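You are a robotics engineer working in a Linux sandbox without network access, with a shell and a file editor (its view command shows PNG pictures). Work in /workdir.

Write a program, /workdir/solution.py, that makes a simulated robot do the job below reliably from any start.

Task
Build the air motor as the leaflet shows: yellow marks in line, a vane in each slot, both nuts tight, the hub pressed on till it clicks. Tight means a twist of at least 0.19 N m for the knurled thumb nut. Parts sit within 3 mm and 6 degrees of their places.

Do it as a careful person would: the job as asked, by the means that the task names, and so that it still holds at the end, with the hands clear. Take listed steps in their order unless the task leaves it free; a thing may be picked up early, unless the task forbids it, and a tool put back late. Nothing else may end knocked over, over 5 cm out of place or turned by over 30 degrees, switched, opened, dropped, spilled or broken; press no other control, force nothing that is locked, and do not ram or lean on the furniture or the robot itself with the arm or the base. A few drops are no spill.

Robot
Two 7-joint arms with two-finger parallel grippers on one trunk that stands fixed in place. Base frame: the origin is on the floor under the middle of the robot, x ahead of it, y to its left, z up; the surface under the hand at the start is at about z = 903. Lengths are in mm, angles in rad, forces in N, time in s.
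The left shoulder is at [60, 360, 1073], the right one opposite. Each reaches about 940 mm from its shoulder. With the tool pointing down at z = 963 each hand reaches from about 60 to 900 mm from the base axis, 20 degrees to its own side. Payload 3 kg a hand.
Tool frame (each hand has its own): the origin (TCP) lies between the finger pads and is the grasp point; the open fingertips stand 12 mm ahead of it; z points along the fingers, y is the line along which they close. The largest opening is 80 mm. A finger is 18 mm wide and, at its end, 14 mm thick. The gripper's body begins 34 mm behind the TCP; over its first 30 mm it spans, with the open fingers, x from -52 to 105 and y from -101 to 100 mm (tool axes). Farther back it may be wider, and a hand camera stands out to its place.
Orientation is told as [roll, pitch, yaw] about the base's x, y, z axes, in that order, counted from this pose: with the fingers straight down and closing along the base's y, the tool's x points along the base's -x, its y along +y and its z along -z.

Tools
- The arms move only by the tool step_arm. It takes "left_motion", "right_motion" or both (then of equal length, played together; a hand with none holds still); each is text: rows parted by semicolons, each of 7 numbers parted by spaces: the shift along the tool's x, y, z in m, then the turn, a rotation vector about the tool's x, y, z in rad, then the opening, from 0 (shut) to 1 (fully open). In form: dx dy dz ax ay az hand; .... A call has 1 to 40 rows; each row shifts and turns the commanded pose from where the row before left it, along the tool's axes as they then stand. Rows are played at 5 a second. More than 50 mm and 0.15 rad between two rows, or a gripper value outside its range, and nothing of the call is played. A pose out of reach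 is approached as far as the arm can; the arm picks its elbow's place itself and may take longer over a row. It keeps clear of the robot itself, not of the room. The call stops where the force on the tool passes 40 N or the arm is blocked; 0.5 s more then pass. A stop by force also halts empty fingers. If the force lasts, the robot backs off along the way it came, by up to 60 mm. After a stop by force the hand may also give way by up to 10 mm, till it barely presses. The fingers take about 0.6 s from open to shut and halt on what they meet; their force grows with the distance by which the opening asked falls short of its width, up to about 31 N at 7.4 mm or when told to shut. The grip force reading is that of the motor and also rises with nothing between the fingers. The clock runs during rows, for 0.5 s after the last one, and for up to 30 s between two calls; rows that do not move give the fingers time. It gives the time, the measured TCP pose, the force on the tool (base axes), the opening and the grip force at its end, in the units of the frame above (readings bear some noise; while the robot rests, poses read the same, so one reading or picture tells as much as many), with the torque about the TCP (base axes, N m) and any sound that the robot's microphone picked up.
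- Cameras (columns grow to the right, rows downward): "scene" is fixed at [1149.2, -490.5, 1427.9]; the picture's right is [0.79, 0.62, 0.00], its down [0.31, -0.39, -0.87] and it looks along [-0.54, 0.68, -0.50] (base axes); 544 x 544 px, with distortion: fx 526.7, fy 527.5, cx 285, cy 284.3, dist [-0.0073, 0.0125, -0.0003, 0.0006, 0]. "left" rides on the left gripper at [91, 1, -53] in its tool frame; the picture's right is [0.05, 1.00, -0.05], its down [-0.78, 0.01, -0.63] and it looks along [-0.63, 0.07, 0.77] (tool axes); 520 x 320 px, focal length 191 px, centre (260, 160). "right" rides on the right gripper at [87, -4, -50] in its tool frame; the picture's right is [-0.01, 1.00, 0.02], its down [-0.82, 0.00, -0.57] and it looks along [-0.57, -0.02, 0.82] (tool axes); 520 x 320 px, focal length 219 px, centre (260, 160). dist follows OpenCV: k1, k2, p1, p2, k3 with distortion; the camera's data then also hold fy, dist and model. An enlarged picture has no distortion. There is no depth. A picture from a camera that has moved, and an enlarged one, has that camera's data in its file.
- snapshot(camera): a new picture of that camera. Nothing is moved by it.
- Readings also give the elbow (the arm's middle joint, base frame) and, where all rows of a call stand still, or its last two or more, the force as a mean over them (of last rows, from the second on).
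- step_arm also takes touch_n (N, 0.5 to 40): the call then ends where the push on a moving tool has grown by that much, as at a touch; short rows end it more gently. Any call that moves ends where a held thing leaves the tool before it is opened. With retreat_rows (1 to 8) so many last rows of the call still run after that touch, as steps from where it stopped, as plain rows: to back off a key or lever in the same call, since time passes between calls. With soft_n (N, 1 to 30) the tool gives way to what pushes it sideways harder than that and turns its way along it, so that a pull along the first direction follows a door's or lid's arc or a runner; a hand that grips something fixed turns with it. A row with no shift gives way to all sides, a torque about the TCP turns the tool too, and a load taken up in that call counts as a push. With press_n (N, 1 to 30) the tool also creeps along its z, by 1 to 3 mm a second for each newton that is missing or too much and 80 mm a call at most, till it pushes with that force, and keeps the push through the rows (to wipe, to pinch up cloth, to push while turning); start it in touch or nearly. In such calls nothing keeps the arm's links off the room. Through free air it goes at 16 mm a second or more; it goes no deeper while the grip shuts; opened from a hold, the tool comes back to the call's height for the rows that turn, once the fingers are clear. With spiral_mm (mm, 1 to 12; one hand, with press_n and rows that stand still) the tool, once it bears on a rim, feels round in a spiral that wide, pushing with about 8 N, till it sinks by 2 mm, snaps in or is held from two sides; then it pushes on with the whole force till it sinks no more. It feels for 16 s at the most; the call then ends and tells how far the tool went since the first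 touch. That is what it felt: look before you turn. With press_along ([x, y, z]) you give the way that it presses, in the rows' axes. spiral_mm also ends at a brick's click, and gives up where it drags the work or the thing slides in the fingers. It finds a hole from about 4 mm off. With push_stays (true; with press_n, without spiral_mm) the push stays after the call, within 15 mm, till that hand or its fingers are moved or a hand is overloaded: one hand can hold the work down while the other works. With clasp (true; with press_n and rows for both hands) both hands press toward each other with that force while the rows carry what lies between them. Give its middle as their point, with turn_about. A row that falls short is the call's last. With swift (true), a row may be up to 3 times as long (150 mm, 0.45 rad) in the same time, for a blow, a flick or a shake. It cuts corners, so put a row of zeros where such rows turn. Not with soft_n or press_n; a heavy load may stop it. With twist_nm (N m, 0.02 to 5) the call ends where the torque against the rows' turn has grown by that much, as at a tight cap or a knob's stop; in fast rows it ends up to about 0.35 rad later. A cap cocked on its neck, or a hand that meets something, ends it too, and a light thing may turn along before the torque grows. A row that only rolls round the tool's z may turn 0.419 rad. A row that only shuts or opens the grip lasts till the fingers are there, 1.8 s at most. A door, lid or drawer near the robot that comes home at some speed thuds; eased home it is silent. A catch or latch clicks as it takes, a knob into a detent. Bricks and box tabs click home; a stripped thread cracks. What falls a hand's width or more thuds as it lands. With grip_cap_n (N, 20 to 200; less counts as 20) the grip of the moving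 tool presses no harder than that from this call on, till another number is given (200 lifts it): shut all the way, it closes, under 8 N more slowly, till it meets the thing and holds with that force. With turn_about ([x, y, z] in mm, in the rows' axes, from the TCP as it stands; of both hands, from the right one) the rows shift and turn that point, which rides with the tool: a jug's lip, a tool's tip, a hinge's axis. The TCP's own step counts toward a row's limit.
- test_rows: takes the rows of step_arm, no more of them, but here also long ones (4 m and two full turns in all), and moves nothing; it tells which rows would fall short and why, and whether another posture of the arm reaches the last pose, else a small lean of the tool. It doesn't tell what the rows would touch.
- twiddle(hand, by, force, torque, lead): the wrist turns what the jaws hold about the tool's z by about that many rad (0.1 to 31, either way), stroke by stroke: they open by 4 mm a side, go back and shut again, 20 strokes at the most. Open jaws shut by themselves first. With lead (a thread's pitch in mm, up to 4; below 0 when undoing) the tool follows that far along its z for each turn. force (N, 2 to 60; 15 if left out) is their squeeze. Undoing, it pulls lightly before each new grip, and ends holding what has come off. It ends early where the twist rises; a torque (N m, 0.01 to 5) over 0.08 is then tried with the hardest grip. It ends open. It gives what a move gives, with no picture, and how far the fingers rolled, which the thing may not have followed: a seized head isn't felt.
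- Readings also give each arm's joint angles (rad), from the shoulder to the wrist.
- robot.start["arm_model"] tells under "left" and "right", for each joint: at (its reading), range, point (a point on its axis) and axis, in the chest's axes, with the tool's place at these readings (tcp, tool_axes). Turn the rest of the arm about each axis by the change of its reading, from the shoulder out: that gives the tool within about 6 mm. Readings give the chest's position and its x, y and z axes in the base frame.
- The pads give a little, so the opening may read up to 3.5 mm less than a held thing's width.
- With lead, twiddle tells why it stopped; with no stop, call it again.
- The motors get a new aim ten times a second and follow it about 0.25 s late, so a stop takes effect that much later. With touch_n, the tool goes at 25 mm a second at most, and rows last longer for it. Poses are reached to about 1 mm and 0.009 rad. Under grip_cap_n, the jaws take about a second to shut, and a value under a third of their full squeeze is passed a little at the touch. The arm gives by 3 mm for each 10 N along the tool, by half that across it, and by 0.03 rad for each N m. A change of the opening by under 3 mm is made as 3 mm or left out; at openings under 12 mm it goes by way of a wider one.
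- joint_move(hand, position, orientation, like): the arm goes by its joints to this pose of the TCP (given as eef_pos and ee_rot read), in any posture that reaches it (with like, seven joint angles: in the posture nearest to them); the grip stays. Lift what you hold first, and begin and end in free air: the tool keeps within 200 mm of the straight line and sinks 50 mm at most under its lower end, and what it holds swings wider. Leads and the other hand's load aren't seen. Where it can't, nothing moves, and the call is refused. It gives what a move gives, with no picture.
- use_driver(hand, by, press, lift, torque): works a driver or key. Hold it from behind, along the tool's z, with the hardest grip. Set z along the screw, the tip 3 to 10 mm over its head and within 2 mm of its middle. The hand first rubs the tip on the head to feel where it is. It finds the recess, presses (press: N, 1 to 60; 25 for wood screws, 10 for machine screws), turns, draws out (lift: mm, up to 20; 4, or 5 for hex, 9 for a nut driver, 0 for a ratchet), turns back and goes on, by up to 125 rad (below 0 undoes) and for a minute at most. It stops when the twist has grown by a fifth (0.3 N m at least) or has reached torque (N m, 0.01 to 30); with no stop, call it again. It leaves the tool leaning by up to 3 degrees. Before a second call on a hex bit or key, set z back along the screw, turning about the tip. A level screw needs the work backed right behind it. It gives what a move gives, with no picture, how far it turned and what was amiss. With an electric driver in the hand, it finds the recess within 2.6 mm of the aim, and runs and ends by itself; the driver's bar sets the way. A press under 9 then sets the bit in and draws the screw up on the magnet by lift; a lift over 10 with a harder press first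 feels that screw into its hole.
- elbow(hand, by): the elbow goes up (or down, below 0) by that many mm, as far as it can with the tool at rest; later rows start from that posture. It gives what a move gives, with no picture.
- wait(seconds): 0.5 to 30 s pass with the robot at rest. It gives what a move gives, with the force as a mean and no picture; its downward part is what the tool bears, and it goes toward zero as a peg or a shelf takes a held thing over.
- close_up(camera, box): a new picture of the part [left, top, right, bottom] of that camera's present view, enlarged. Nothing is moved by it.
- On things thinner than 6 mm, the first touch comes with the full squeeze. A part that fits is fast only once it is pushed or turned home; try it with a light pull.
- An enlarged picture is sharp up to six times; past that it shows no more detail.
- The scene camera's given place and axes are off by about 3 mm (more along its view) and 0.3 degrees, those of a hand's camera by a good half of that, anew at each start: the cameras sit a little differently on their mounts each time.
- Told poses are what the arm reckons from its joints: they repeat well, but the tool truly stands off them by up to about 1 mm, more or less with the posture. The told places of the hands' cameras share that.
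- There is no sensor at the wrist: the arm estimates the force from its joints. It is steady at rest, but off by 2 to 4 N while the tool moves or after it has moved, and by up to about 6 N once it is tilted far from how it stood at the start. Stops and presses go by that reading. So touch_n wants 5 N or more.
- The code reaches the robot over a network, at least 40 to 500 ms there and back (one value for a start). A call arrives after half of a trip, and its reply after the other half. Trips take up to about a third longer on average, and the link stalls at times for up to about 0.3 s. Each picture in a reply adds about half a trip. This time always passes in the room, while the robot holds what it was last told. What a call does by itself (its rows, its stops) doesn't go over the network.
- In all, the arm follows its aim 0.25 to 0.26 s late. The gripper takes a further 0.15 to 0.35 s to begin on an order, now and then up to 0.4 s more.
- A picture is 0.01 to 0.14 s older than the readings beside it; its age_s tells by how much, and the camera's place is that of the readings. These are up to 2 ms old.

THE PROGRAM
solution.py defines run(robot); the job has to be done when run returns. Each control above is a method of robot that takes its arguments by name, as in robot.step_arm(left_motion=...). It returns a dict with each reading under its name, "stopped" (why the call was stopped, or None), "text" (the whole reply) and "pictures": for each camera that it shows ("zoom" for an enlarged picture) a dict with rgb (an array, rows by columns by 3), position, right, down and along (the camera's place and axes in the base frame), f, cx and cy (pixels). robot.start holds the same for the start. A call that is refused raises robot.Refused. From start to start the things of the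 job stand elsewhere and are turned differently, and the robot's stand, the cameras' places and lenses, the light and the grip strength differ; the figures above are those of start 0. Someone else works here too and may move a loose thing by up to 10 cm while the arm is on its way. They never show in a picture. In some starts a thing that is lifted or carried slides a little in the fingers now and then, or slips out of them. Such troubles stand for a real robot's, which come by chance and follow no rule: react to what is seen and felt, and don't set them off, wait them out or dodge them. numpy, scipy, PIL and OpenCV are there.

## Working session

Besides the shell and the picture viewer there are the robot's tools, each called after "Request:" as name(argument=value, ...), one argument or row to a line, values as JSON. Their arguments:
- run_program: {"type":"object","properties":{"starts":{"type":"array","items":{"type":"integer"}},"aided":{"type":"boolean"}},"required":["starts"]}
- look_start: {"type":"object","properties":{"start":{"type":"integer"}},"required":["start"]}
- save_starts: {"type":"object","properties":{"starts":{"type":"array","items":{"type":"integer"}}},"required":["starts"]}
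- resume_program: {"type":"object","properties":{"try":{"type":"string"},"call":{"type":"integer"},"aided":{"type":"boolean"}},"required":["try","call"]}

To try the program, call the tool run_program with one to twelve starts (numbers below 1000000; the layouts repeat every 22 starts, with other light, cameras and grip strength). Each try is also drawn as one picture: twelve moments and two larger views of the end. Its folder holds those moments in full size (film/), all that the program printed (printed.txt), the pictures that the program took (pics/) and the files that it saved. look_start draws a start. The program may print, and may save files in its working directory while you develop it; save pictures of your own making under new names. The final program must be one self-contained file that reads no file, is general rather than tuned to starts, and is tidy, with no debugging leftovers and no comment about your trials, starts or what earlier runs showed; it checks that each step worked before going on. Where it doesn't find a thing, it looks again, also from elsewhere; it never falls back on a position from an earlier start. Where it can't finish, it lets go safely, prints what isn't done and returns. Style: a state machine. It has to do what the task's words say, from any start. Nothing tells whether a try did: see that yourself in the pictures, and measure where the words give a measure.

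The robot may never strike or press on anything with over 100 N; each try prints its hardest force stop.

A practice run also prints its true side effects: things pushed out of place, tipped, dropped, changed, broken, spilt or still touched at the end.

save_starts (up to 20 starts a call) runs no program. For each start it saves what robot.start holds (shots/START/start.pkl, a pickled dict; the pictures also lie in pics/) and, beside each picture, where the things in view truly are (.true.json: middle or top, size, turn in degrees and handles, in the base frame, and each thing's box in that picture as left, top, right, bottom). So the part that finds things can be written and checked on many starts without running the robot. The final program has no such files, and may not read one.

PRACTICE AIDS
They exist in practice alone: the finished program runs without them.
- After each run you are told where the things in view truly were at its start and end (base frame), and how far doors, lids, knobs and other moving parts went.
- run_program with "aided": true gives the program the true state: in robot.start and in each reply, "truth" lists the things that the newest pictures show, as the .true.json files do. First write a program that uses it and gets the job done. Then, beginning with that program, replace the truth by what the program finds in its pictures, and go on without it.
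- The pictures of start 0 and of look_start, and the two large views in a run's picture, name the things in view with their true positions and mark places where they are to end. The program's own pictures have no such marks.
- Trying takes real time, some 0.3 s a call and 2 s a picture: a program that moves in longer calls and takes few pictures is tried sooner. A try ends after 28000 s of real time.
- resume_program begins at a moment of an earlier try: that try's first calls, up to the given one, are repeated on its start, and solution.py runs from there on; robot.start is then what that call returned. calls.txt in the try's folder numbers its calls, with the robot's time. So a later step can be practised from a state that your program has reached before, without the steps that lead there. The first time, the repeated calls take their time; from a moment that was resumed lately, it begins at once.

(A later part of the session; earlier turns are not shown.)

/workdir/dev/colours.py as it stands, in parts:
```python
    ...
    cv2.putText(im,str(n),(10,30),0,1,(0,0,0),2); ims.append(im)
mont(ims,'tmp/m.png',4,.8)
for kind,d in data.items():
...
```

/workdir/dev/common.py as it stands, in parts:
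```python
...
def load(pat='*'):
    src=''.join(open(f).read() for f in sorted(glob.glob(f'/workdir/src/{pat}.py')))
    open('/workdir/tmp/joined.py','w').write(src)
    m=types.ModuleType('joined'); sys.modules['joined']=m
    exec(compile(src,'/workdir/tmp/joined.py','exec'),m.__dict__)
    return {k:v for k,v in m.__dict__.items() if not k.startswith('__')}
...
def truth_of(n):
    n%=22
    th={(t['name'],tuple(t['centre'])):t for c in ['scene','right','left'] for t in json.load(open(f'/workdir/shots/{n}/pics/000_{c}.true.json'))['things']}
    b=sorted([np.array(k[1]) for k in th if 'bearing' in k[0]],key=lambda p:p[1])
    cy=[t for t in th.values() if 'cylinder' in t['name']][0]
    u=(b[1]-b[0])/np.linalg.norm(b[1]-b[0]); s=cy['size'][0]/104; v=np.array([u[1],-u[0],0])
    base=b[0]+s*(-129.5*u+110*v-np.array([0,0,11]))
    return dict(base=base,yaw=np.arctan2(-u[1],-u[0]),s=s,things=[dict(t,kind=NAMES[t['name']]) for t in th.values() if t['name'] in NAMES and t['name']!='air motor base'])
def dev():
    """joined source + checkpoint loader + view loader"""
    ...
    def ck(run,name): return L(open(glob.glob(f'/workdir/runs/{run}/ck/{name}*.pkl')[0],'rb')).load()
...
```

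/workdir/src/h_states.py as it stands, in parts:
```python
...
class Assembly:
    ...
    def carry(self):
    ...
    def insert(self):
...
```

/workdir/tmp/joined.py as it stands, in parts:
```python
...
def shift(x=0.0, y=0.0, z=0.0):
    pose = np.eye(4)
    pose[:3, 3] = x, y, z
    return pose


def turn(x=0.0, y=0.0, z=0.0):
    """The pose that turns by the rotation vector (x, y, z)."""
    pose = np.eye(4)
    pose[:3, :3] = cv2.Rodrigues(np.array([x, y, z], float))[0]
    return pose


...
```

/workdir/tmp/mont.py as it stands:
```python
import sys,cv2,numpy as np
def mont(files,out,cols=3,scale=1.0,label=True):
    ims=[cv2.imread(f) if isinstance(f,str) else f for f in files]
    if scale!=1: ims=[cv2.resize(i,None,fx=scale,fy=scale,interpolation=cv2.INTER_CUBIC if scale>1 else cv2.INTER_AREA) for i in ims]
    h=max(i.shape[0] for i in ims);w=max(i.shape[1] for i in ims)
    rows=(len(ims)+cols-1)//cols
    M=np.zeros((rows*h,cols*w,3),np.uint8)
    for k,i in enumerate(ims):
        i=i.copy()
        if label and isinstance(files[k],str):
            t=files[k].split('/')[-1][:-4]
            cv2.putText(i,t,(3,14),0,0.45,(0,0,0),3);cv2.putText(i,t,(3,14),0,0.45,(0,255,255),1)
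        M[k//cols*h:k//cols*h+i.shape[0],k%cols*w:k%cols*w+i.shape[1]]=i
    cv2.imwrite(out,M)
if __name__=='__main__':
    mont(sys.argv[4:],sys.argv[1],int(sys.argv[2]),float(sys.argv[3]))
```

Request:
run_program(
  starts=[1100,1102,1104,1105,1107,1108,1111,1112,1116,1117,1118,1121],
  aided=true,
)

```text
start 1100: the program ran to its end; ended at 209 s after 125 calls; force stops 0; side effects: none; picture: runs/019_start1100/film.png
truly, at the start (base frame, mm): ball bearing middle [606.0, 150.0, 924.0], turned -91.0 degrees; ball bearing middle [607.0, 215.0, 924.0], turned -91.0 degrees; slotted rotor middle [853.0, 79.0, 922.0], turned 138.0 degrees; red motor cylinder middle [705.0, 268.0, 933.0], turned 13.0 degrees; rotor vane middle [597.0, 108.0, 932.0], turned 106.0 degrees; rotor vane middle [597.0, 68.0, 932.0], turned 82.0 degrees; rotor vane middle [618.0, 29.0, 932.0], turned 104.0 degrees; rotor vane middle [612.0, -16.0, 932.0], turned 84.0 degrees; motor end plate middle [737.0, -138.0, 926.0], turned -37.0 degrees; knurled thumb nut middle [572.0, 78.0, 922.0], turned 76.0 degrees; knurled thumb nut middle [553.0, -21.0, 911.0], turned -24.0 degrees; orange drive hub middle [747.0, 181.0, 924.0], turned 39.0 degrees; air motor base middle [706.0, 28.0, 960.0], turned -91.0 degrees; motor kit board middle [678.0, 29.0, 914.0], turned -91.0 degrees; vice jaw middle [537.0, -409.0, 972.0], slid to 0.0 (shut 0.0, open 80.0); motor leaflet middle [672.0, 584.0, 1036.0], turned -96.0 degrees
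truly, at the end (base frame, mm): ball bearing middle [606.0, 150.0, 924.0], turned -91.0 degrees; ball bearing middle [607.0, 215.0, 924.0], turned -91.0 degrees; slotted rotor middle [853.0, 79.0, 922.0], turned 138.0 degrees; red motor cylinder middle [705.0, 268.0, 933.0], turned 13.0 degrees; rotor vane middle [597.0, 108.0, 932.0], turned 106.0 degrees; rotor vane middle [597.0, 68.0, 932.0], turned 82.0 degrees; rotor vane middle [618.0, 29.0, 932.0], turned 104.0 degrees; rotor vane middle [612.0, -16.0, 932.0], turned 84.0 degrees; motor end plate middle [737.0, -138.0, 926.0], turned -37.0 degrees; knurled thumb nut middle [572.0, 78.0, 922.0], turned 76.0 degrees; knurled thumb nut middle [553.0, -21.0, 911.0], turned -24.0 degrees; orange drive hub middle [747.0, 181.0, 924.0], turned 39.0 degrees; motor kit board middle [678.0, 29.0, 914.0], turned -91.0 degrees; air motor base middle [706.0, 28.0, 960.0], turned -91.0 degrees; marker pen middle [891.0, -161.0, 912.0], turned -38.0 degrees; motor leaflet middle [672.0, 584.0, 1036.0], turned -96.0 degrees
truly, parts that move: vice jaw slides from 0 (shut) to 80 (open) mm: 0 at the start, 0 to 0 on the way, 0 at the end; vice screw bar turns from 0 (shut) to 200 (open) degrees: 0 at the start, 0 to 0 on the way, 0 at the end
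todo 12 calls 125 cpu 39 MB 279

start 1102: the program ran to its end; ended at 273 s after 142 calls; force stops 0; side effects: none; picture: runs/019_start1102/film.png
truly, at the start (base frame, mm): ball bearing middle [610.0, 107.0, 927.0], turned -90.0 degrees; ball bearing middle [610.0, 172.0, 927.0], turned -90.0 degrees; slotted rotor middle [866.0, -65.0, 924.0], turned 88.0 degrees; red motor cylinder middle [797.0, 180.0, 936.0], turned 12.0 degrees; rotor vane middle [596.0, 42.0, 935.0], turned 103.0 degrees; rotor vane middle [601.0, 0.0, 935.0], turned 100.0 degrees; rotor vane middle [624.0, -18.0, 935.0], turned 90.0 degrees; rotor vane middle [601.0, -85.0, 935.0], turned 85.0 degrees; motor end plate middle [738.0, -199.0, 930.0], turned -90.0 degrees; knurled thumb nut middle [590.0, -157.0, 924.0], turned -6.0 degrees; knurled thumb nut middle [673.0, -293.0, 913.0], turned -118.0 degrees; orange drive hub middle [590.0, -264.0, 927.0], turned -6.0 degrees; vice jaw middle [552.0, -456.0, 974.0], slid to 0.0 (shut 0.0, open 80.0); vice screw bar middle [477.0, -456.0, 951.0], turned to 0.0 degrees (shut 0.0, open 200.0); motor leaflet middle [675.0, 490.0, 1038.0], turned -88.0 degrees; air motor base middle [714.0, -15.0, 963.0], turned -90.0 degrees
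truly, at the end (base frame, mm): ball bearing middle [610.0, 107.0, 927.0], turned -90.0 degrees; ball bearing middle [610.0, 172.0, 927.0], turned -90.0 degrees; slotted rotor middle [866.0, -65.0, 924.0], turned 88.0 degrees; red motor cylinder middle [797.0, 180.0, 936.0], turned 12.0 degrees; rotor vane middle [596.0, 42.0, 935.0], turned 103.0 degrees; rotor vane middle [601.0, 0.0, 935.0], turned 100.0 degrees; rotor vane middle [624.0, -18.0, 935.0], turned 90.0 degrees; rotor vane middle [601.0, -85.0, 935.0], turned 85.0 degrees; motor end plate middle [738.0, -199.0, 930.0], turned -90.0 degrees; knurled thumb nut middle [590.0, -157.0, 924.0], turned -6.0 degrees; knurled thumb nut middle [673.0, -293.0, 913.0], turned -118.0 degrees; orange drive hub middle [590.0, -264.0, 927.0], turned -6.0 degrees; vice jaw middle [552.0, -456.0, 974.0], slid to 0.0 (shut 0.0, open 80.0); air motor base middle [714.0, -15.0, 963.0], turned -90.0 degrees; motor kit board middle [686.0, -15.0, 916.0], turned -90.0 degrees; vice screw bar middle [477.0, -456.0, 951.0], turned to 0.0 degrees (shut 0.0, open 200.0)
truly, parts that move: vice jaw slides from 0 (shut) to 80 (open) mm: 0 at the start, 0 to 0 on the way, 0 at the end; vice screw bar turns from 0 (shut) to 200 (open) degrees: 0 at the start, 0 to 0 on the way, 0 at the end
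todo 12 calls 142 cpu 39 MB 274

start 1104: the program ran to its end; ended at 226 s after 125 calls; force stops 0; side effects: none; picture: runs/019_start1104/film.png
truly, at the start (base frame, mm): ball bearing middle [666.0, 119.0, 915.0], turned 119.0 degrees; ball bearing middle [667.0, 187.0, 915.0], turned -91.0 degrees; slotted rotor middle [646.0, -193.0, 943.0], turned 76.0 degrees; red motor cylinder middle [806.0, 173.0, 924.0], turned 163.0 degrees; rotor vane middle [671.0, 34.0, 923.0], turned 89.0 degrees; rotor vane middle [648.0, 5.0, 923.0], turned 92.0 degrees; rotor vane middle [648.0, -26.0, 923.0], turned 96.0 degrees; rotor vane middle [676.0, -94.0, 923.0], turned 93.0 degrees; motor end plate middle [804.0, -179.0, 917.0], turned 69.0 degrees; knurled thumb nut middle [663.0, -271.0, 912.0], turned -10.0 degrees; knurled thumb nut middle [603.0, -105.0, 903.0], turned 84.0 degrees; orange drive hub middle [786.0, -270.0, 915.0], turned 41.0 degrees; vice jaw middle [604.0, -448.0, 961.0], slid to 0.0 (shut 0.0, open 80.0); vice screw bar middle [529.0, -447.0, 938.0], turned to 0.0 degrees (shut 0.0, open 200.0); motor kit board middle [743.0, -10.0, 904.0], turned -91.0 degrees; air motor base middle [772.0, -10.0, 953.0], turned -91.0 degrees
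truly, at the end (base frame, mm): ball bearing middle [666.0, 119.0, 915.0], turned 119.0 degrees; ball bearing middle [667.0, 187.0, 915.0], turned -91.0 degrees; slotted rotor middle [646.0, -193.0, 943.0], turned 76.0 degrees; red motor cylinder middle [806.0, 173.0, 924.0], turned 163.0 degrees; rotor vane middle [671.0, 34.0, 923.0], turned 89.0 degrees; rotor vane middle [648.0, 5.0, 923.0], turned 92.0 degrees; rotor vane middle [648.0, -26.0, 923.0], turned 96.0 degrees; rotor vane middle [676.0, -94.0, 923.0], turned 93.0 degrees; motor end plate middle [804.0, -179.0, 917.0], turned 69.0 degrees; knurled thumb nut middle [603.0, -105.0, 903.0], turned 84.0 degrees; orange drive hub middle [786.0, -270.0, 915.0], turned 41.0 degrees; marker pen middle [1049.0, -136.0, 902.0], turned -54.0 degrees; long air tube middle [1008.0, -34.0, 898.0], turned 88.0 degrees; air motor base middle [772.0, -10.0, 953.0], turned -91.0 degrees; tape measure middle [1152.0, -155.0, 928.0], turned -88.0 degrees; short air tube middle [968.0, 2.0, 898.0], turned 83.0 degrees
truly, parts that move: vice jaw slides from 0 (shut) to 80 (open) mm: 0 at the start, 0 to 0 on the way, 0 at the end; vice screw bar turns from 0 (shut) to 200 (open) degrees: 0 at the start, 0 to 0 on the way, 0 at the end
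todo 12 calls 125 cpu 37 MB 280

start 1105: the program ran to its end; ended at 243 s after 129 calls; force stops 0; side effects: none; picture: runs/019_start1105/film.png
truly, at the start (base frame, mm): ball bearing middle [675.0, -146.0, 920.0], turned -101.0 degrees; ball bearing middle [688.0, -80.0, 920.0], turned -101.0 degrees; slotted rotor middle [594.0, -405.0, 947.0], turned -32.0 degrees; red motor cylinder middle [901.0, -58.0, 925.0], turned -81.0 degrees; rotor vane middle [647.0, -200.0, 928.0], turned 91.0 degrees; rotor vane middle [636.0, -241.0, 928.0], turned 83.0 degrees; rotor vane middle [634.0, -314.0, 928.0], turned 74.0 degrees; rotor vane middle [651.0, -329.0, 928.0], turned 88.0 degrees; motor end plate middle [751.0, -481.0, 920.0], turned 19.0 degrees; knurled thumb nut middle [595.0, -485.0, 917.0], turned -149.0 degrees; knurled thumb nut middle [710.0, -563.0, 908.0], turned -153.0 degrees; orange drive hub middle [576.0, -308.0, 909.0], turned 176.0 degrees; vice jaw middle [509.0, -688.0, 967.0], slid to 0.0 (shut 0.0, open 80.0); vice screw bar middle [436.0, -674.0, 944.0], turned to 0.0 degrees (shut 0.0, open 200.0); motor kit board middle [726.0, -282.0, 909.0], turned -101.0 degrees; air motor base middle [754.0, -288.0, 957.0], turned -101.0 degrees
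truly, at the end (base frame, mm): ball bearing middle [675.0, -146.0, 920.0], turned -101.0 degrees; ball bearing middle [688.0, -80.0, 920.0], turned -101.0 degrees; slotted rotor middle [594.0, -405.0, 947.0], turned -32.0 degrees; red motor cylinder middle [901.0, -58.0, 925.0], turned -81.0 degrees; rotor vane middle [647.0, -200.0, 928.0], turned 91.0 degrees; rotor vane middle [636.0, -241.0, 928.0], turned 83.0 degrees; rotor vane middle [634.0, -314.0, 928.0], turned 74.0 degrees; rotor vane middle [651.0, -329.0, 928.0], turned 88.0 degrees; motor end plate middle [751.0, -481.0, 920.0], turned 19.0 degrees; knurled thumb nut middle [595.0, -485.0, 917.0], turned -149.0 degrees; knurled thumb nut middle [710.0, -563.0, 908.0], turned -153.0 degrees; orange drive hub middle [576.0, -308.0, 909.0], turned 176.0 degrees; vice jaw middle [509.0, -688.0, 967.0], slid to 0.0 (shut 0.0, open 80.0); marker pen middle [903.0, -427.0, 908.0], turned -63.0 degrees; air motor base middle [754.0, -288.0, 957.0], turned -101.0 degrees; motor kit board middle [726.0, -282.0, 909.0], turned -101.0 degrees
truly, parts that move: vice jaw slides from 0 (shut) to 80 (open) mm: 0 at the start, 0 to 0 on the way, 0 at the end; vice screw bar turns from 0 (shut) to 200 (open) degrees: 0 at the start, 0 to 0 on the way, 0 at the end
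todo 12 calls 129 cpu 44 MB 280

start 1107: the program ran to its end; ended at 328 s after 134 calls; force stops 1, the hardest at 47 N; side effects: none; picture: runs/019_start1107/film.png
truly, at the start (base frame, mm): ball bearing middle [657.0, -56.0, 916.0], turned -93.0 degrees; ball bearing middle [661.0, 11.0, 916.0], turned -93.0 degrees; slotted rotor middle [767.0, -48.0, 943.0], turned 76.0 degrees; red motor cylinder middle [813.0, 64.0, 924.0], turned -5.0 degrees; rotor vane middle [645.0, -103.0, 924.0], turned 71.0 degrees; rotor vane middle [631.0, -146.0, 924.0], turned 68.0 degrees; rotor vane middle [636.0, -193.0, 924.0], turned 73.0 degrees; rotor vane middle [625.0, -263.0, 924.0], turned 89.0 degrees; motor end plate middle [783.0, -362.0, 919.0], turned -108.0 degrees; knurled thumb nut middle [841.0, -435.0, 902.0], turned 15.0 degrees; knurled thumb nut middle [855.0, -216.0, 905.0], turned 89.0 degrees; orange drive hub middle [619.0, -430.0, 916.0], turned 108.0 degrees; vice jaw middle [566.0, -615.0, 963.0], slid to 0.0 (shut 0.0, open 80.0); vice screw bar middle [491.0, -611.0, 940.0], turned to 0.0 degrees (shut 0.0, open 200.0); air motor base middle [755.0, -185.0, 952.0], turned -93.0 degrees; motor kit board middle [726.0, -184.0, 905.0], turned -93.0 degrees
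truly, at the end (base frame, mm): ball bearing middle [657.0, -56.0, 916.0], turned -93.0 degrees; ball bearing middle [661.0, 11.0, 916.0], turned -93.0 degrees; slotted rotor middle [767.0, -48.0, 943.0], turned 76.0 degrees; red motor cylinder middle [813.0, 64.0, 924.0], turned -5.0 degrees; rotor vane middle [645.0, -103.0, 924.0], turned 71.0 degrees; rotor vane middle [631.0, -146.0, 924.0], turned 68.0 degrees; rotor vane middle [636.0, -193.0, 924.0], turned 73.0 degrees; rotor vane middle [625.0, -263.0, 924.0], turned 89.0 degrees; motor end plate middle [783.0, -362.0, 919.0], turned -108.0 degrees; knurled thumb nut middle [841.0, -435.0, 902.0], turned 15.0 degrees; knurled thumb nut middle [855.0, -216.0, 905.0], turned 89.0 degrees; orange drive hub middle [621.0, -429.0, 916.0], turned 21.0 degrees; marker pen middle [974.0, -375.0, 903.0], turned -28.0 degrees; vice jaw middle [566.0, -615.0, 963.0], slid to 0.0 (shut 0.0, open 80.0); air motor base middle [755.0, -185.0, 952.0], turned -93.0 degrees; motor kit board middle [726.0, -184.0, 905.0], turned -93.0 degrees
truly, parts that move: vice jaw slides from 0 (shut) to 80 (open) mm: 0 at the start, 0 to 0 on the way, 0 at the end; vice screw bar turns from 0 (shut) to 200 (open) degrees: 0 at the start, 0 to 0 on the way, 0 at the end
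todo 12 calls 134 cpu 38 MB 275

start 1108: the program ran to its end; ended at 216 s after 115 calls; force stops 1, the hardest at 40 N; side effects: none; picture: runs/019_start1108/film.png
truly, at the start (base frame, mm): ball bearing middle [612.0, -26.0, 919.0], turned -105.0 degrees; ball bearing middle [629.0, 41.0, 919.0], turned -2.0 degrees; slotted rotor middle [661.0, 99.0, 947.0], turned 171.0 degrees; red motor cylinder middle [801.0, -18.0, 928.0], turned -133.0 degrees; rotor vane middle [575.0, -73.0, 927.0], turned 92.0 degrees; rotor vane middle [566.0, -147.0, 927.0], turned 66.0 degrees; rotor vane middle [573.0, -172.0, 927.0], turned 76.0 degrees; rotor vane middle [550.0, -206.0, 927.0], turned 70.0 degrees; motor end plate middle [659.0, -372.0, 922.0], turned -105.0 degrees; knurled thumb nut middle [462.0, -355.0, 907.0], turned -98.0 degrees; knurled thumb nut middle [772.0, -154.0, 916.0], turned 49.0 degrees; orange drive hub middle [537.0, -251.0, 919.0], turned -63.0 degrees; vice jaw middle [413.0, -562.0, 965.0], slid to 0.0 (shut 0.0, open 80.0); vice screw bar middle [341.0, -543.0, 942.0], turned to 0.0 degrees (shut 0.0, open 200.0); air motor base middle [684.0, -178.0, 957.0], turned -105.0 degrees; motor kit board middle [656.0, -171.0, 907.0], turned -105.0 degrees
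truly, at the end (base frame, mm): ball bearing middle [612.0, -26.0, 919.0], turned -105.0 degrees; ball bearing middle [629.0, 41.0, 919.0], turned -2.0 degrees; slotted rotor middle [661.0, 99.0, 947.0], turned 171.0 degrees; red motor cylinder middle [801.0, -18.0, 928.0], turned -133.0 degrees; rotor vane middle [575.0, -73.0, 927.0], turned 92.0 degrees; rotor vane middle [566.0, -147.0, 927.0], turned 66.0 degrees; rotor vane middle [573.0, -172.0, 927.0], turned 76.0 degrees; rotor vane middle [550.0, -206.0, 927.0], turned 70.0 degrees; motor end plate middle [659.0, -372.0, 922.0], turned -105.0 degrees; knurled thumb nut middle [462.0, -355.0, 907.0], turned -98.0 degrees; knurled thumb nut middle [772.0, -154.0, 916.0], turned 49.0 degrees; orange drive hub middle [537.0, -251.0, 919.0], turned -63.0 degrees; motor kit board middle [656.0, -171.0, 907.0], turned -105.0 degrees; vice jaw middle [413.0, -562.0, 965.0], slid to 0.0 (shut 0.0, open 80.0); air motor base middle [684.0, -178.0, 957.0], turned -105.0 degrees; vice screw bar middle [341.0, -543.0, 942.0], turned to 0.0 degrees (shut 0.0, open 200.0)
truly, parts that move: vice jaw slides from 0 (shut) to 80 (open) mm: 0 at the start, 0 to 0 on the way, 0 at the end; vice screw bar turns from 0 (shut) to 200 (open) degrees: 0 at the start, 0 to 0 on the way, 0 at the end
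todo 12 calls 115 cpu 37 MB 275

start 1111: the program ran to its end; ended at 198 s after 125 calls; force stops 1, the hardest at 50 N; side effects: none; picture: runs/019_start1111/film.png
truly, at the start (base frame, mm): ball bearing middle [591.0, 196.0, 924.0], turned -86.0 degrees; ball bearing middle [586.0, 265.0, 924.0], turned 100.0 degrees; slotted rotor middle [559.0, 114.0, 952.0], turned 139.0 degrees; red motor cylinder middle [670.0, 303.0, 933.0], turned 10.0 degrees; rotor vane middle [577.0, 157.0, 932.0], turned 94.0 degrees; rotor vane middle [609.0, 81.0, 932.0], turned 84.0 degrees; rotor vane middle [593.0, 29.0, 932.0], turned 80.0 degrees; rotor vane middle [612.0, -19.0, 932.0], turned 105.0 degrees; motor end plate middle [747.0, -114.0, 927.0], turned -86.0 degrees; knurled thumb nut middle [553.0, -139.0, 912.0], turned 101.0 degrees; knurled thumb nut middle [688.0, -148.0, 921.0], turned -79.0 degrees; orange drive hub middle [608.0, -200.0, 924.0], turned 2.0 degrees; air motor base middle [709.0, 76.0, 962.0], turned -86.0 degrees; vice jaw middle [576.0, -375.0, 970.0], slid to 0.0 (shut 0.0, open 80.0); motor kit board middle [679.0, 74.0, 912.0], turned -86.0 degrees; vice screw bar middle [501.0, -380.0, 947.0], turned to 0.0 degrees (shut 0.0, open 200.0)
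truly, at the end (base frame, mm): ball bearing middle [591.0, 196.0, 924.0], turned -86.0 degrees; ball bearing middle [586.0, 265.0, 924.0], turned 100.0 degrees; slotted rotor middle [559.0, 114.0, 952.0], turned 139.0 degrees; red motor cylinder middle [670.0, 303.0, 933.0], turned 10.0 degrees; rotor vane middle [577.0, 157.0, 932.0], turned 94.0 degrees; rotor vane middle [609.0, 81.0, 932.0], turned 84.0 degrees; rotor vane middle [593.0, 29.0, 932.0], turned 80.0 degrees; rotor vane middle [612.0, -19.0, 932.0], turned 105.0 degrees; motor end plate middle [747.0, -114.0, 927.0], turned -86.0 degrees; knurled thumb nut middle [553.0, -139.0, 912.0], turned 101.0 degrees; knurled thumb nut middle [688.0, -148.0, 921.0], turned -79.0 degrees; orange drive hub middle [608.0, -198.0, 924.0], turned 91.0 degrees; vice jaw middle [576.0, -375.0, 970.0], slid to 0.0 (shut 0.0, open 80.0); motor kit board middle [679.0, 74.0, 912.0], turned -86.0 degrees; air motor base middle [709.0, 76.0, 962.0], turned -86.0 degrees; vice screw bar middle [501.0, -380.0, 947.0], turned to 0.0 degrees (shut 0.0, open 200.0)
truly, parts that move: vice jaw slides from 0 (shut) to 80 (open) mm: 0 at the start, 0 to 0 on the way, 0 at the end; vice screw bar turns from 0 (shut) to 200 (open) degrees: 0 at the start, 0 to 0 on the way, 0 at the end
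todo 12 calls 125 cpu 36 MB 274

start 1112: the program ran to its end; ended at 204 s after 116 calls; force stops 0; side effects: none; picture: runs/019_start1112/film.png
truly, at the start (base frame, mm): ball bearing middle [643.0, -13.0, 922.0], turned -153.0 degrees; ball bearing middle [647.0, 56.0, 922.0], turned -93.0 degrees; slotted rotor middle [703.0, 128.0, 950.0], turned 75.0 degrees; red motor cylinder middle [784.0, 4.0, 931.0], turned 63.0 degrees; rotor vane middle [628.0, -86.0, 930.0], turned 93.0 degrees; rotor vane middle [652.0, -99.0, 930.0], turned 89.0 degrees; rotor vane middle [616.0, -142.0, 930.0], turned 72.0 degrees; rotor vane middle [619.0, -212.0, 930.0], turned 105.0 degrees; motor end plate middle [745.0, -346.0, 925.0], turned -105.0 degrees; knurled thumb nut middle [686.0, 29.0, 919.0], turned -127.0 degrees; knurled thumb nut middle [571.0, -408.0, 909.0], turned 48.0 degrees; orange drive hub middle [825.0, -184.0, 922.0], turned -61.0 degrees; motor leaflet middle [729.0, 408.0, 1032.0], turned -95.0 degrees; pipe plug middle [879.0, 148.0, 905.0], turned -85.0 degrees; hex bolt middle [895.0, 373.0, 906.0], turned -15.0 degrees; motor kit board middle [714.0, -144.0, 910.0], turned -93.0 degrees
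truly, at the end (base frame, mm): ball bearing middle [643.0, -13.0, 922.0], turned -153.0 degrees; ball bearing middle [647.0, 56.0, 922.0], turned -93.0 degrees; slotted rotor middle [703.0, 128.0, 950.0], turned 75.0 degrees; red motor cylinder middle [784.0, 4.0, 931.0], turned 63.0 degrees; rotor vane middle [628.0, -86.0, 930.0], turned 93.0 degrees; rotor vane middle [652.0, -99.0, 930.0], turned 89.0 degrees; rotor vane middle [616.0, -142.0, 930.0], turned 72.0 degrees; rotor vane middle [619.0, -212.0, 930.0], turned 105.0 degrees; motor end plate middle [745.0, -346.0, 925.0], turned -105.0 degrees; knurled thumb nut middle [686.0, 29.0, 919.0], turned -127.0 degrees; knurled thumb nut middle [571.0, -408.0, 909.0], turned 48.0 degrees; orange drive hub middle [825.0, -184.0, 922.0], turned -61.0 degrees; vice jaw middle [555.0, -576.0, 968.0], slid to 0.0 (shut 0.0, open 80.0); vice screw bar middle [480.0, -572.0, 945.0], turned to 0.0 degrees (shut 0.0, open 200.0); motor kit board middle [714.0, -144.0, 910.0], turned -93.0 degrees; air motor base middle [744.0, -146.0, 959.0], turned -93.0 degrees
truly, parts that move: vice jaw slides from 0 (shut) to 80 (open) mm: 0 at the start, 0 to 0 on the way, 0 at the end; vice screw bar turns from 0 (shut) to 200 (open) degrees: 0 at the start, 0 to 0 on the way, 0 at the end
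todo 12 calls 116 cpu 38 MB 279

start 1116: the program ran to its end; ended at 188 s after 111 calls; force stops 0; side effects: none; picture: runs/019_start1116/film.png
truly, at the start (base frame, mm): ball bearing middle [683.0, -26.0, 930.0], turned -27.0 degrees; ball bearing middle [687.0, 41.0, 930.0], turned -93.0 degrees; slotted rotor middle [938.0, 21.0, 927.0], turned -94.0 degrees; red motor cylinder middle [790.0, 57.0, 939.0], turned -118.0 degrees; rotor vane middle [652.0, -84.0, 938.0], turned 98.0 degrees; rotor vane middle [669.0, -114.0, 938.0], turned 90.0 degrees; rotor vane middle [661.0, -158.0, 938.0], turned 70.0 degrees; rotor vane middle [654.0, -222.0, 938.0], turned 73.0 degrees; motor end plate middle [797.0, -368.0, 932.0], turned 93.0 degrees; knurled thumb nut middle [805.0, -264.0, 927.0], turned -75.0 degrees; knurled thumb nut middle [763.0, -440.0, 916.0], turned -102.0 degrees; orange drive hub middle [913.0, -161.0, 918.0], turned -130.0 degrees; vice jaw middle [592.0, -587.0, 977.0], slid to 0.0 (shut 0.0, open 80.0); vice screw bar middle [517.0, -583.0, 954.0], turned to 0.0 degrees (shut 0.0, open 200.0); motor kit board middle [753.0, -156.0, 919.0], turned -93.0 degrees; air motor base middle [782.0, -157.0, 967.0], turned -93.0 degrees
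truly, at the end (base frame, mm): ball bearing middle [683.0, -26.0, 930.0], turned -27.0 degrees; ball bearing middle [687.0, 41.0, 930.0], turned -93.0 degrees; slotted rotor middle [938.0, 21.0, 927.0], turned -94.0 degrees; red motor cylinder middle [790.0, 57.0, 939.0], turned -118.0 degrees; rotor vane middle [652.0, -84.0, 938.0], turned 98.0 degrees; rotor vane middle [669.0, -114.0, 938.0], turned 90.0 degrees; rotor vane middle [661.0, -158.0, 938.0], turned 70.0 degrees; rotor vane middle [654.0, -222.0, 938.0], turned 73.0 degrees; motor end plate middle [797.0, -368.0, 932.0], turned 93.0 degrees; knurled thumb nut middle [805.0, -264.0, 927.0], turned -75.0 degrees; knurled thumb nut middle [763.0, -440.0, 916.0], turned -102.0 degrees; orange drive hub middle [913.0, -161.0, 918.0], turned -130.0 degrees; vice jaw middle [592.0, -587.0, 977.0], slid to 0.0 (shut 0.0, open 80.0); vice screw bar middle [517.0, -583.0, 954.0], turned to 0.0 degrees (shut 0.0, open 200.0); marker pen middle [955.0, -350.0, 917.0], turned -3.0 degrees; air motor base middle [782.0, -157.0, 967.0], turned -93.0 degrees
truly, parts that move: vice jaw slides from 0 (shut) to 80 (open) mm: 0 at the start, 0 to 0 on the way, 0 at the end; vice screw bar turns from 0 (shut) to 200 (open) degrees: 0 at the start, 0 to 0 on the way, 0 at the end
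todo 12 calls 111 cpu 37 MB 274

start 1117: the program ran to its end; ended at 212 s after 118 calls; force stops 0; side effects: none; picture: runs/019_start1117/film.png
truly, at the start (base frame, mm): ball bearing middle [655.0, -26.0, 930.0], turned -93.0 degrees; ball bearing middle [659.0, 42.0, 930.0], turned -93.0 degrees; slotted rotor middle [715.0, 99.0, 958.0], turned -71.0 degrees; red motor cylinder middle [812.0, 23.0, 939.0], turned 84.0 degrees; rotor vane middle [631.0, -70.0, 938.0], turned 88.0 degrees; rotor vane middle [649.0, -131.0, 938.0], turned 87.0 degrees; rotor vane middle [637.0, -196.0, 938.0], turned 100.0 degrees; rotor vane middle [654.0, -217.0, 938.0], turned 85.0 degrees; motor end plate middle [769.0, -350.0, 933.0], turned -93.0 degrees; knurled thumb nut middle [615.0, -148.0, 927.0], turned -38.0 degrees; knurled thumb nut middle [847.0, -324.0, 917.0], turned -131.0 degrees; orange drive hub middle [619.0, -359.0, 930.0], turned 104.0 degrees; motor leaflet middle [742.0, 380.0, 1040.0], turned -89.0 degrees; motor kit board middle [726.0, -157.0, 919.0], turned -93.0 degrees; air motor base middle [755.0, -159.0, 968.0], turned -93.0 degrees; vice screw bar middle [492.0, -585.0, 953.0], turned to 0.0 degrees (shut 0.0, open 200.0)
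truly, at the end (base frame, mm): ball bearing middle [655.0, -26.0, 930.0], turned -93.0 degrees; ball bearing middle [659.0, 42.0, 930.0], turned -93.0 degrees; slotted rotor middle [715.0, 99.0, 958.0], turned -71.0 degrees; red motor cylinder middle [812.0, 23.0, 939.0], turned 84.0 degrees; rotor vane middle [631.0, -70.0, 938.0], turned 88.0 degrees; rotor vane middle [649.0, -131.0, 938.0], turned 87.0 degrees; rotor vane middle [637.0, -196.0, 938.0], turned 100.0 degrees; rotor vane middle [654.0, -217.0, 938.0], turned 85.0 degrees; motor end plate middle [769.0, -350.0, 933.0], turned -93.0 degrees; knurled thumb nut middle [615.0, -148.0, 927.0], turned -38.0 degrees; knurled thumb nut middle [847.0, -324.0, 917.0], turned -131.0 degrees; orange drive hub middle [619.0, -359.0, 930.0], turned 104.0 degrees; motor kit board middle [726.0, -157.0, 919.0], turned -93.0 degrees; air motor base middle [755.0, -159.0, 968.0], turned -93.0 degrees; vice jaw middle [567.0, -589.0, 976.0], slid to 0.0 (shut 0.0, open 80.0); vice screw bar middle [492.0, -585.0, 953.0], turned to 0.0 degrees (shut 0.0, open 200.0)
truly, parts that move: vice screw bar turns from 0 (shut) to 200 (open) degrees: 0 at the start, 0 to 0 on the way, 0 at the end; vice jaw slides from 0 (shut) to 80 (open) mm: 0 at the start, 0 to 0 on the way, 0 at the end
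todo 12 calls 118 cpu 36 MB 276

start 1118: the program ran to its end; ended at 258 s after 118 calls; force stops 0; side effects: none; picture: runs/019_start1118/film.png
truly, at the start (base frame, mm): ball bearing middle [627.0, -61.0, 922.0], turned -94.0 degrees; ball bearing middle [631.0, 8.0, 922.0], turned -94.0 degrees; slotted rotor middle [644.0, 70.0, 950.0], turned -94.0 degrees; red motor cylinder middle [806.0, -13.0, 931.0], turned -56.0 degrees; rotor vane middle [618.0, -100.0, 931.0], turned 74.0 degrees; rotor vane middle [606.0, -190.0, 931.0], turned 85.0 degrees; rotor vane middle [623.0, -230.0, 931.0], turned 91.0 degrees; rotor vane middle [619.0, -279.0, 931.0], turned 97.0 degrees; motor end plate middle [750.0, -373.0, 924.0], turned -89.0 degrees; knurled thumb nut middle [818.0, -348.0, 910.0], turned -43.0 degrees; knurled thumb nut middle [579.0, -231.0, 919.0], turned 90.0 degrees; orange drive hub middle [587.0, -123.0, 922.0], turned 62.0 degrees; motor leaflet middle [721.0, 364.0, 1032.0], turned -93.0 degrees; motor kit board middle [697.0, -195.0, 911.0], turned -94.0 degrees; air motor base middle [727.0, -197.0, 960.0], turned -94.0 degrees; vice jaw middle [535.0, -625.0, 969.0], slid to 0.0 (shut 0.0, open 80.0)
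truly, at the end (base frame, mm): ball bearing middle [627.0, -61.0, 922.0], turned -94.0 degrees; ball bearing middle [631.0, 8.0, 922.0], turned -94.0 degrees; slotted rotor middle [644.0, 70.0, 950.0], turned -94.0 degrees; red motor cylinder middle [806.0, -13.0, 931.0], turned -56.0 degrees; rotor vane middle [618.0, -100.0, 931.0], turned 74.0 degrees; rotor vane middle [606.0, -190.0, 931.0], turned 85.0 degrees; rotor vane middle [623.0, -230.0, 931.0], turned 91.0 degrees; rotor vane middle [619.0, -279.0, 931.0], turned 97.0 degrees; motor end plate middle [750.0, -373.0, 924.0], turned -89.0 degrees; knurled thumb nut middle [818.0, -348.0, 910.0], turned -43.0 degrees; knurled thumb nut middle [579.0, -231.0, 919.0], turned 90.0 degrees; orange drive hub middle [587.0, -123.0, 922.0], turned 62.0 degrees; air motor base middle [727.0, -197.0, 960.0], turned -94.0 degrees; short air tube middle [923.0, -195.0, 905.0], turned 80.0 degrees; long air tube middle [961.0, -233.0, 905.0], turned 85.0 degrees; marker pen middle [953.0, -392.0, 909.0], turned -19.0 degrees
truly, parts that move: vice jaw slides from 0 (shut) to 80 (open) mm: 0 at the start, 0 to 0 on the way, 0 at the end; vice screw bar turns from 0 (shut) to 200 (open) degrees: 0 at the start, 0 to 0 on the way, 0 at the end
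todo 12 calls 118 cpu 41 MB 277

start 1121: the program ran to its end; ended at 238 s after 122 calls; force stops 0; side effects: none; picture: runs/019_start1121/film.png
truly, at the start (base frame, mm): ball bearing middle [589.0, 204.0, 913.0], turned -85.0 degrees; ball bearing middle [583.0, 272.0, 913.0], turned -85.0 degrees; slotted rotor middle [792.0, 65.0, 941.0], turned -94.0 degrees; red motor cylinder middle [736.0, 293.0, 922.0], turned -144.0 degrees; rotor vane middle [598.0, 173.0, 921.0], turned 100.0 degrees; rotor vane middle [572.0, 110.0, 921.0], turned 114.0 degrees; rotor vane middle [590.0, 70.0, 921.0], turned 104.0 degrees; rotor vane middle [612.0, 39.0, 921.0], turned 105.0 degrees; motor end plate middle [742.0, -75.0, 915.0], turned -126.0 degrees; knurled thumb nut middle [815.0, -4.0, 899.0], turned -92.0 degrees; knurled thumb nut middle [603.0, -39.0, 910.0], turned 62.0 degrees; orange drive hub middle [775.0, -192.0, 901.0], turned -68.0 degrees; vice jaw middle [582.0, -364.0, 960.0], slid to 0.0 (shut 0.0, open 80.0); vice screw bar middle [507.0, -371.0, 937.0], turned to 0.0 degrees (shut 0.0, open 200.0); motor leaflet middle [612.0, 610.0, 1024.0], turned -84.0 degrees; motor kit board middle [677.0, 86.0, 902.0], turned -85.0 degrees
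truly, at the end (base frame, mm): ball bearing middle [589.0, 204.0, 913.0], turned -85.0 degrees; ball bearing middle [583.0, 272.0, 913.0], turned -85.0 degrees; slotted rotor middle [792.0, 65.0, 941.0], turned -94.0 degrees; red motor cylinder middle [736.0, 293.0, 922.0], turned -144.0 degrees; rotor vane middle [598.0, 173.0, 921.0], turned 100.0 degrees; rotor vane middle [572.0, 110.0, 921.0], turned 114.0 degrees; rotor vane middle [590.0, 70.0, 921.0], turned 104.0 degrees; rotor vane middle [612.0, 39.0, 921.0], turned 105.0 degrees; motor end plate middle [742.0, -75.0, 915.0], turned -126.0 degrees; knurled thumb nut middle [815.0, -4.0, 899.0], turned -92.0 degrees; knurled thumb nut middle [603.0, -39.0, 910.0], turned 62.0 degrees; orange drive hub middle [775.0, -192.0, 901.0], turned -68.0 degrees; marker pen middle [966.0, -1.0, 900.0], turned -38.0 degrees; air motor base middle [706.0, 88.0, 951.0], turned -85.0 degrees; motor kit board middle [677.0, 86.0, 902.0], turned -85.0 degrees; vice jaw middle [582.0, -364.0, 960.0], slid to 0.0 (shut 0.0, open 80.0)
truly, parts that move: vice jaw slides from 0 (shut) to 80 (open) mm: 0 at the start, 0 to 0 on the way, 0 at the end; vice screw bar turns from 0 (shut) to 200 (open) degrees: 0 at the start, 0 to 0 on the way, 0 at the end
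todo 12 calls 122 cpu 41 MB 283
```

```bash
cd /workdir && ls runs/019_start1100 && python3 - <<'EOF'
import sys; sys.path.insert(0,'/workdir/dev')
from common import *
for n in (0,7,11):
    T=truth_of(n); print(n,T['base'].round(),[(t['kind'][:3],[int(x) for x in t['centre']]) for t in T['things'] if t['kind'] in('rotor','nut','hub','cylinder')])
EOF
for n in 1107 1108 1111; do grep -B3 -A1 "SETBACK" runs/019_start$n/log.txt | cut -c1-330 | head -12; echo; done; grep -c SETBACK runs/019_*/log.txt
```

```text
calls.txt
ck
film
film.png
fits
leads.pkl
log.txt
pics
printed.txt
solution.py
views.pkl
0 [707.  28. 914.] [('rot', [853, 79, 922]), ('cyl', [705, 268, 933]), ('nut', [572, 78, 922]), ('nut', [553, -21, 911]), ('hub', [747, 181, 924])]
7 [ 754. -185.  906.] [('rot', [767, -48, 943]), ('cyl', [813, 64, 924]), ('nut', [841, -435, 902]), ('nut', [855, -216, 905]), ('hub', [619, -430, 916])]
11 [709.  76. 913.] [('rot', [559, 114, 952]), ('cyl', [670, 303, 933]), ('nut', [553, -139, 912]), ('nut', [688, -148, 921]), ('hub', [608, -200, 924])]
  found bearing 2.6s 0.82 [657. -56. 914.] t4 | 0.80 [661.  10. 915.] t2 | 0.36 [775. 144. 904.] t5 | 0.36 [732. -56. 909.] t14
  found vane 4.7s 0.65 [ 630. -146.  925.] t0 | 0.63 [ 625. -264.  925.] t0 | 0.56 [ 645. -104.  924.] t1 | 0.54 [ 848. -222.  896.] t90 | 0.54 [ 849. -204.  895.] t89 | 0.43 [600. 143. 896.] t90
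  found nut 8.4s 0.57 [778. 141. 903.] t51 | 0.51 [602. 143. 905.] t89 | 0.47 [ 841. -435.  901.] t3 | 0.44 [734. -56. 911.] t175
SETBACK bearing [775.17 143.77 903.89] no camera can be brought near enough
  #57 116s step l 14r  p[563.5  77.1 994.9] F[ 0.7  0.  -0.4] T[0.12 0.08 0.08] w80.1 q[ 0.66  2.05 -0.68] 
  #59 122s step l 25r  p[580.7 184.7 995.3] F[-0.8  0.5  0.1] T[-0.05 -0.08 -0.17] w80.1 q[0.45 2.16 0.63] 
  #61 127s step l 15r  p[561.4  76.3 985.7] F[ 1.   0.6 -0.1] T[ 0.01  0.24 -0.05] w80.1 q[ 0.69  2.06 -0.67] 
  #63 133s step l 25r  p[579.5 183.8 985.5] F[ 0.3 -0.5 -0.1] T[ 0.17  0.   -0.08] w80.1 q[0.47 2.17 0.64] 
SETBACK nut [778.08 141.1  902.87] no camera can be brought near enough
  #65 140s step l 23r  p[611.4 121.6 986.4] F[ 0.8 -0.3  0. ] T[ 0.13  0.24 -0.06] w80.1 q[ 0.67  2.03 -1.54] 
--
  #69 151s step l 33r  p[ 400.4  449.9 1290.4] F[-0.1  0.6  0.1] T[ 0.14  0.03 -0.13] w80.1 q[ 0.04  2.08 -0.29] 

  #59 112s step l 31r  p[669.4 190.  997.8] F[-2.4  2.1 16.5] T[-0.58 -0.52 -0.15] w79.8 q[-0.06  2.17  1.12] 
  #60 114s step l 2r  p[669.5 189.2 995.5] F[-6.6  2.2 28.1] T[-1.04 -0.67 -0.27] w79.4 q[-0.05  2.16  1.11] 
  #61 115s step l 2r  p[670.5 189.8 996.4] F[-1.   1.   4.3] T[-0.04 -0.21 -0.03] w79.8 q[-0.11  2.17  1.08] stopped in row 2 (left hand): the force on the tool passed its limit at 40 N (the readings are from after the stop); the commanded pose is now the measured one
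SETBACK rotor [732.63 160.43 915.14] the left arm was stopped in row 2 (left hand): the force on the tool passed its limit at 40 N (the readings are from after the stop); the commanded pose is now the measured one
SETBACK nut [810.44 126.91 907.12] no camera can be brought near enough
SETBACK rotor [810.07 119.01 916.  ] no camera can be brought near enough
  #62 120s step l 21r  p[ 642.2   23.8 1031.1] F[ 0.4 -0.7  0. ] T[ 0.06 -0.07  0.02] w80.2 q[ 0.22  1.58 -0.45] 

  #57 92s step l 21r  p[ 512.4  371.5 1008.3] F[ 0.5  0.2 -0.7] T[-0.05 -0.1   0.28] w80.0 q[-0.08  2.47 -1.85] 
  #59 96s step l 17r  p[ 546.5  454.8 1002.4] F[-0.9 -1.  -1.3] T[ 0.09 -0.06  0.16] w80.0 q[-0.01  2.53 -0.29] 
  #61 100s step l 24r  p[ 745.7  364.9 1146.6] F[-0.8 -1.2  2.8] T[ 0.44 -0.1   0.1 ] w79.9 q[ 0.06  1.06 -0.17] stopped in row 18 (left hand): the force on the tool passed its limit at 50 N (the readings are from after the stop); the commanded pose is now the measured one
SETBACK rotor [703.83 403.93 937.43] the left arm was stopped in row 18 (left hand): the force on the tool passed its limit at 50 N (the readings are from after the stop); the commanded pose is now the measured one
  #62 103s step l 10r  p[ 707.7  235.9 1024.2] F[ 0.   0.  -0.9] T[ 0.15 -0.14  0.04] w80.0 q[ 0.14  1.67 -0.04] 

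runs/019_start1100/log.txt:0
runs/019_start1102/log.txt:1
runs/019_start1104/log.txt:1
runs/019_start1105/log.txt:0
runs/019_start1107/log.txt:4
runs/019_start1108/log.txt:3
runs/019_start1111/log.txt:1
runs/019_start1112/log.txt:1
runs/019_start1116/log.txt:2
runs/019_start1117/log.txt:2
runs/019_start1118/log.txt:0
runs/019_start1121/log.txt:1
```

```bash
cd /workdir && grep -B2 "passed its limit" runs/019_start1107/log.txt | cut -c1-200 | head; python3 - <<'EOF'
import sys; sys.path.insert(0,'/workdir/dev')
from common import *
globals().update(dev())
ims=[]
for n in (1107,1108,1111,1118):
    run=f'019_start{n}'; bench=ck(run,'*_end').bench; c=bench.clutter
    h=c[:,2]-bench.table_top
    im=np.full((600,700,3),255,'u1')
    px=lambda p:(int(750-p[1]),int(1050-p[0]))
    cols=cv2.applyColorMap(np.uint8(np.clip(h*.9,0,255))[None],cv2.COLORMAP_JET)[0]
    for k in np.argsort(h): cv2.circle(im,px(c[k]),2,cols[k].tolist(),-1)
    for cam in('scene','left','right'):
        for t in json.load(open(f'shots/{n%22}/pics/000_{cam}.true.json'))['things']:
            if 'leaflet' in t['name']:
                P=shift(*t['centre'])@turn(z=np.radians(t['yaw'])); s=np.array(t['size'])/2
                cv2.polylines(im,[np.array([px(carry(P,s*[a,b,0])) for a,b in((1,1),(1,-1),(-1,-1),(-1,1))])],1,(0,0,0)); L=t
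    print(n,L)
    for l in open(f'runs/{run}/log.txt'):
        m=re.match(r'  #(\d+).* p\[(.*?)\]',l)
        if m: cv2.circle(im,px(np.array(m[2].split(),float)),8 if 'limit' in l else 2,(255,0,255),2)
    cv2.putText(im,str(n),(10,30),0,1,(0,0,0),2); ims.append(im)
mont(ims,'tmp/m.png',4,.55)
EOF
```

```text
  #73 173s step r 40r  p[ 550.5 -377.  1295. ] F[-0.4  0.7 -0.4] T[-0.19  0.27 -0.17] w80.1 q[-0.09  1.79 -0.4 ] 
  #74 177s step r 12r  p[ 399.9 -450.  1290.1] F[-2.2  1.9  0. ] T[-0.28 -0.04 -0.04] w80.1 q[-0.11  2.08 -0.19] 
  #75 184s step l 36r  p[ 743.5   43.3 1133.2] F[ 0.6  0.3 -1.7] T[0.02 0.12 0.02] w80.1 q[ 0.31  0.77 -1.14] stopped in row 31 (left hand): the force on the tool passed its limit at 47 N (the reading
SETBACK cylinder [813.  64. 924.] the left arm was stopped in row 31 (left hand): the force on the tool passed its limit at 47 N (the readings are from after the stop); the commanded pose is now the m
1107 {'name': 'motor leaflet', 'centre': [725.0, 332.0, 1027.0], 'size': [420.0, 193.0, 265.0], 'yaw': -92.0, 'tilt': 0, 'foot_top_z': [894.0, 1159.0], 'box': [446, 174, 520, 254]}
1108 {'name': 'motor leaflet', 'centre': [725.0, 332.0, 1027.0], 'size': [420.0, 193.0, 265.0], 'yaw': -92.0, 'tilt': 0, 'foot_top_z': [894.0, 1159.0], 'box': [446, 174, 520, 254]}
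1111 {'name': 'motor leaflet', 'centre': [629.0, 609.0, 1034.0], 'size': [420.0, 193.0, 265.0], 'yaw': -86.0, 'tilt': 0, 'foot_top_z': [901.0, 1166.0]}
1118 {'name': 'motor leaflet', 'centre': [721.0, 364.0, 1032.0], 'size': [420.0, 193.0, 265.0], 'yaw': -93.0, 'tilt': 0, 'foot_top_z': [900.0, 1165.0], 'box': [461, 146, 520, 221]}
```

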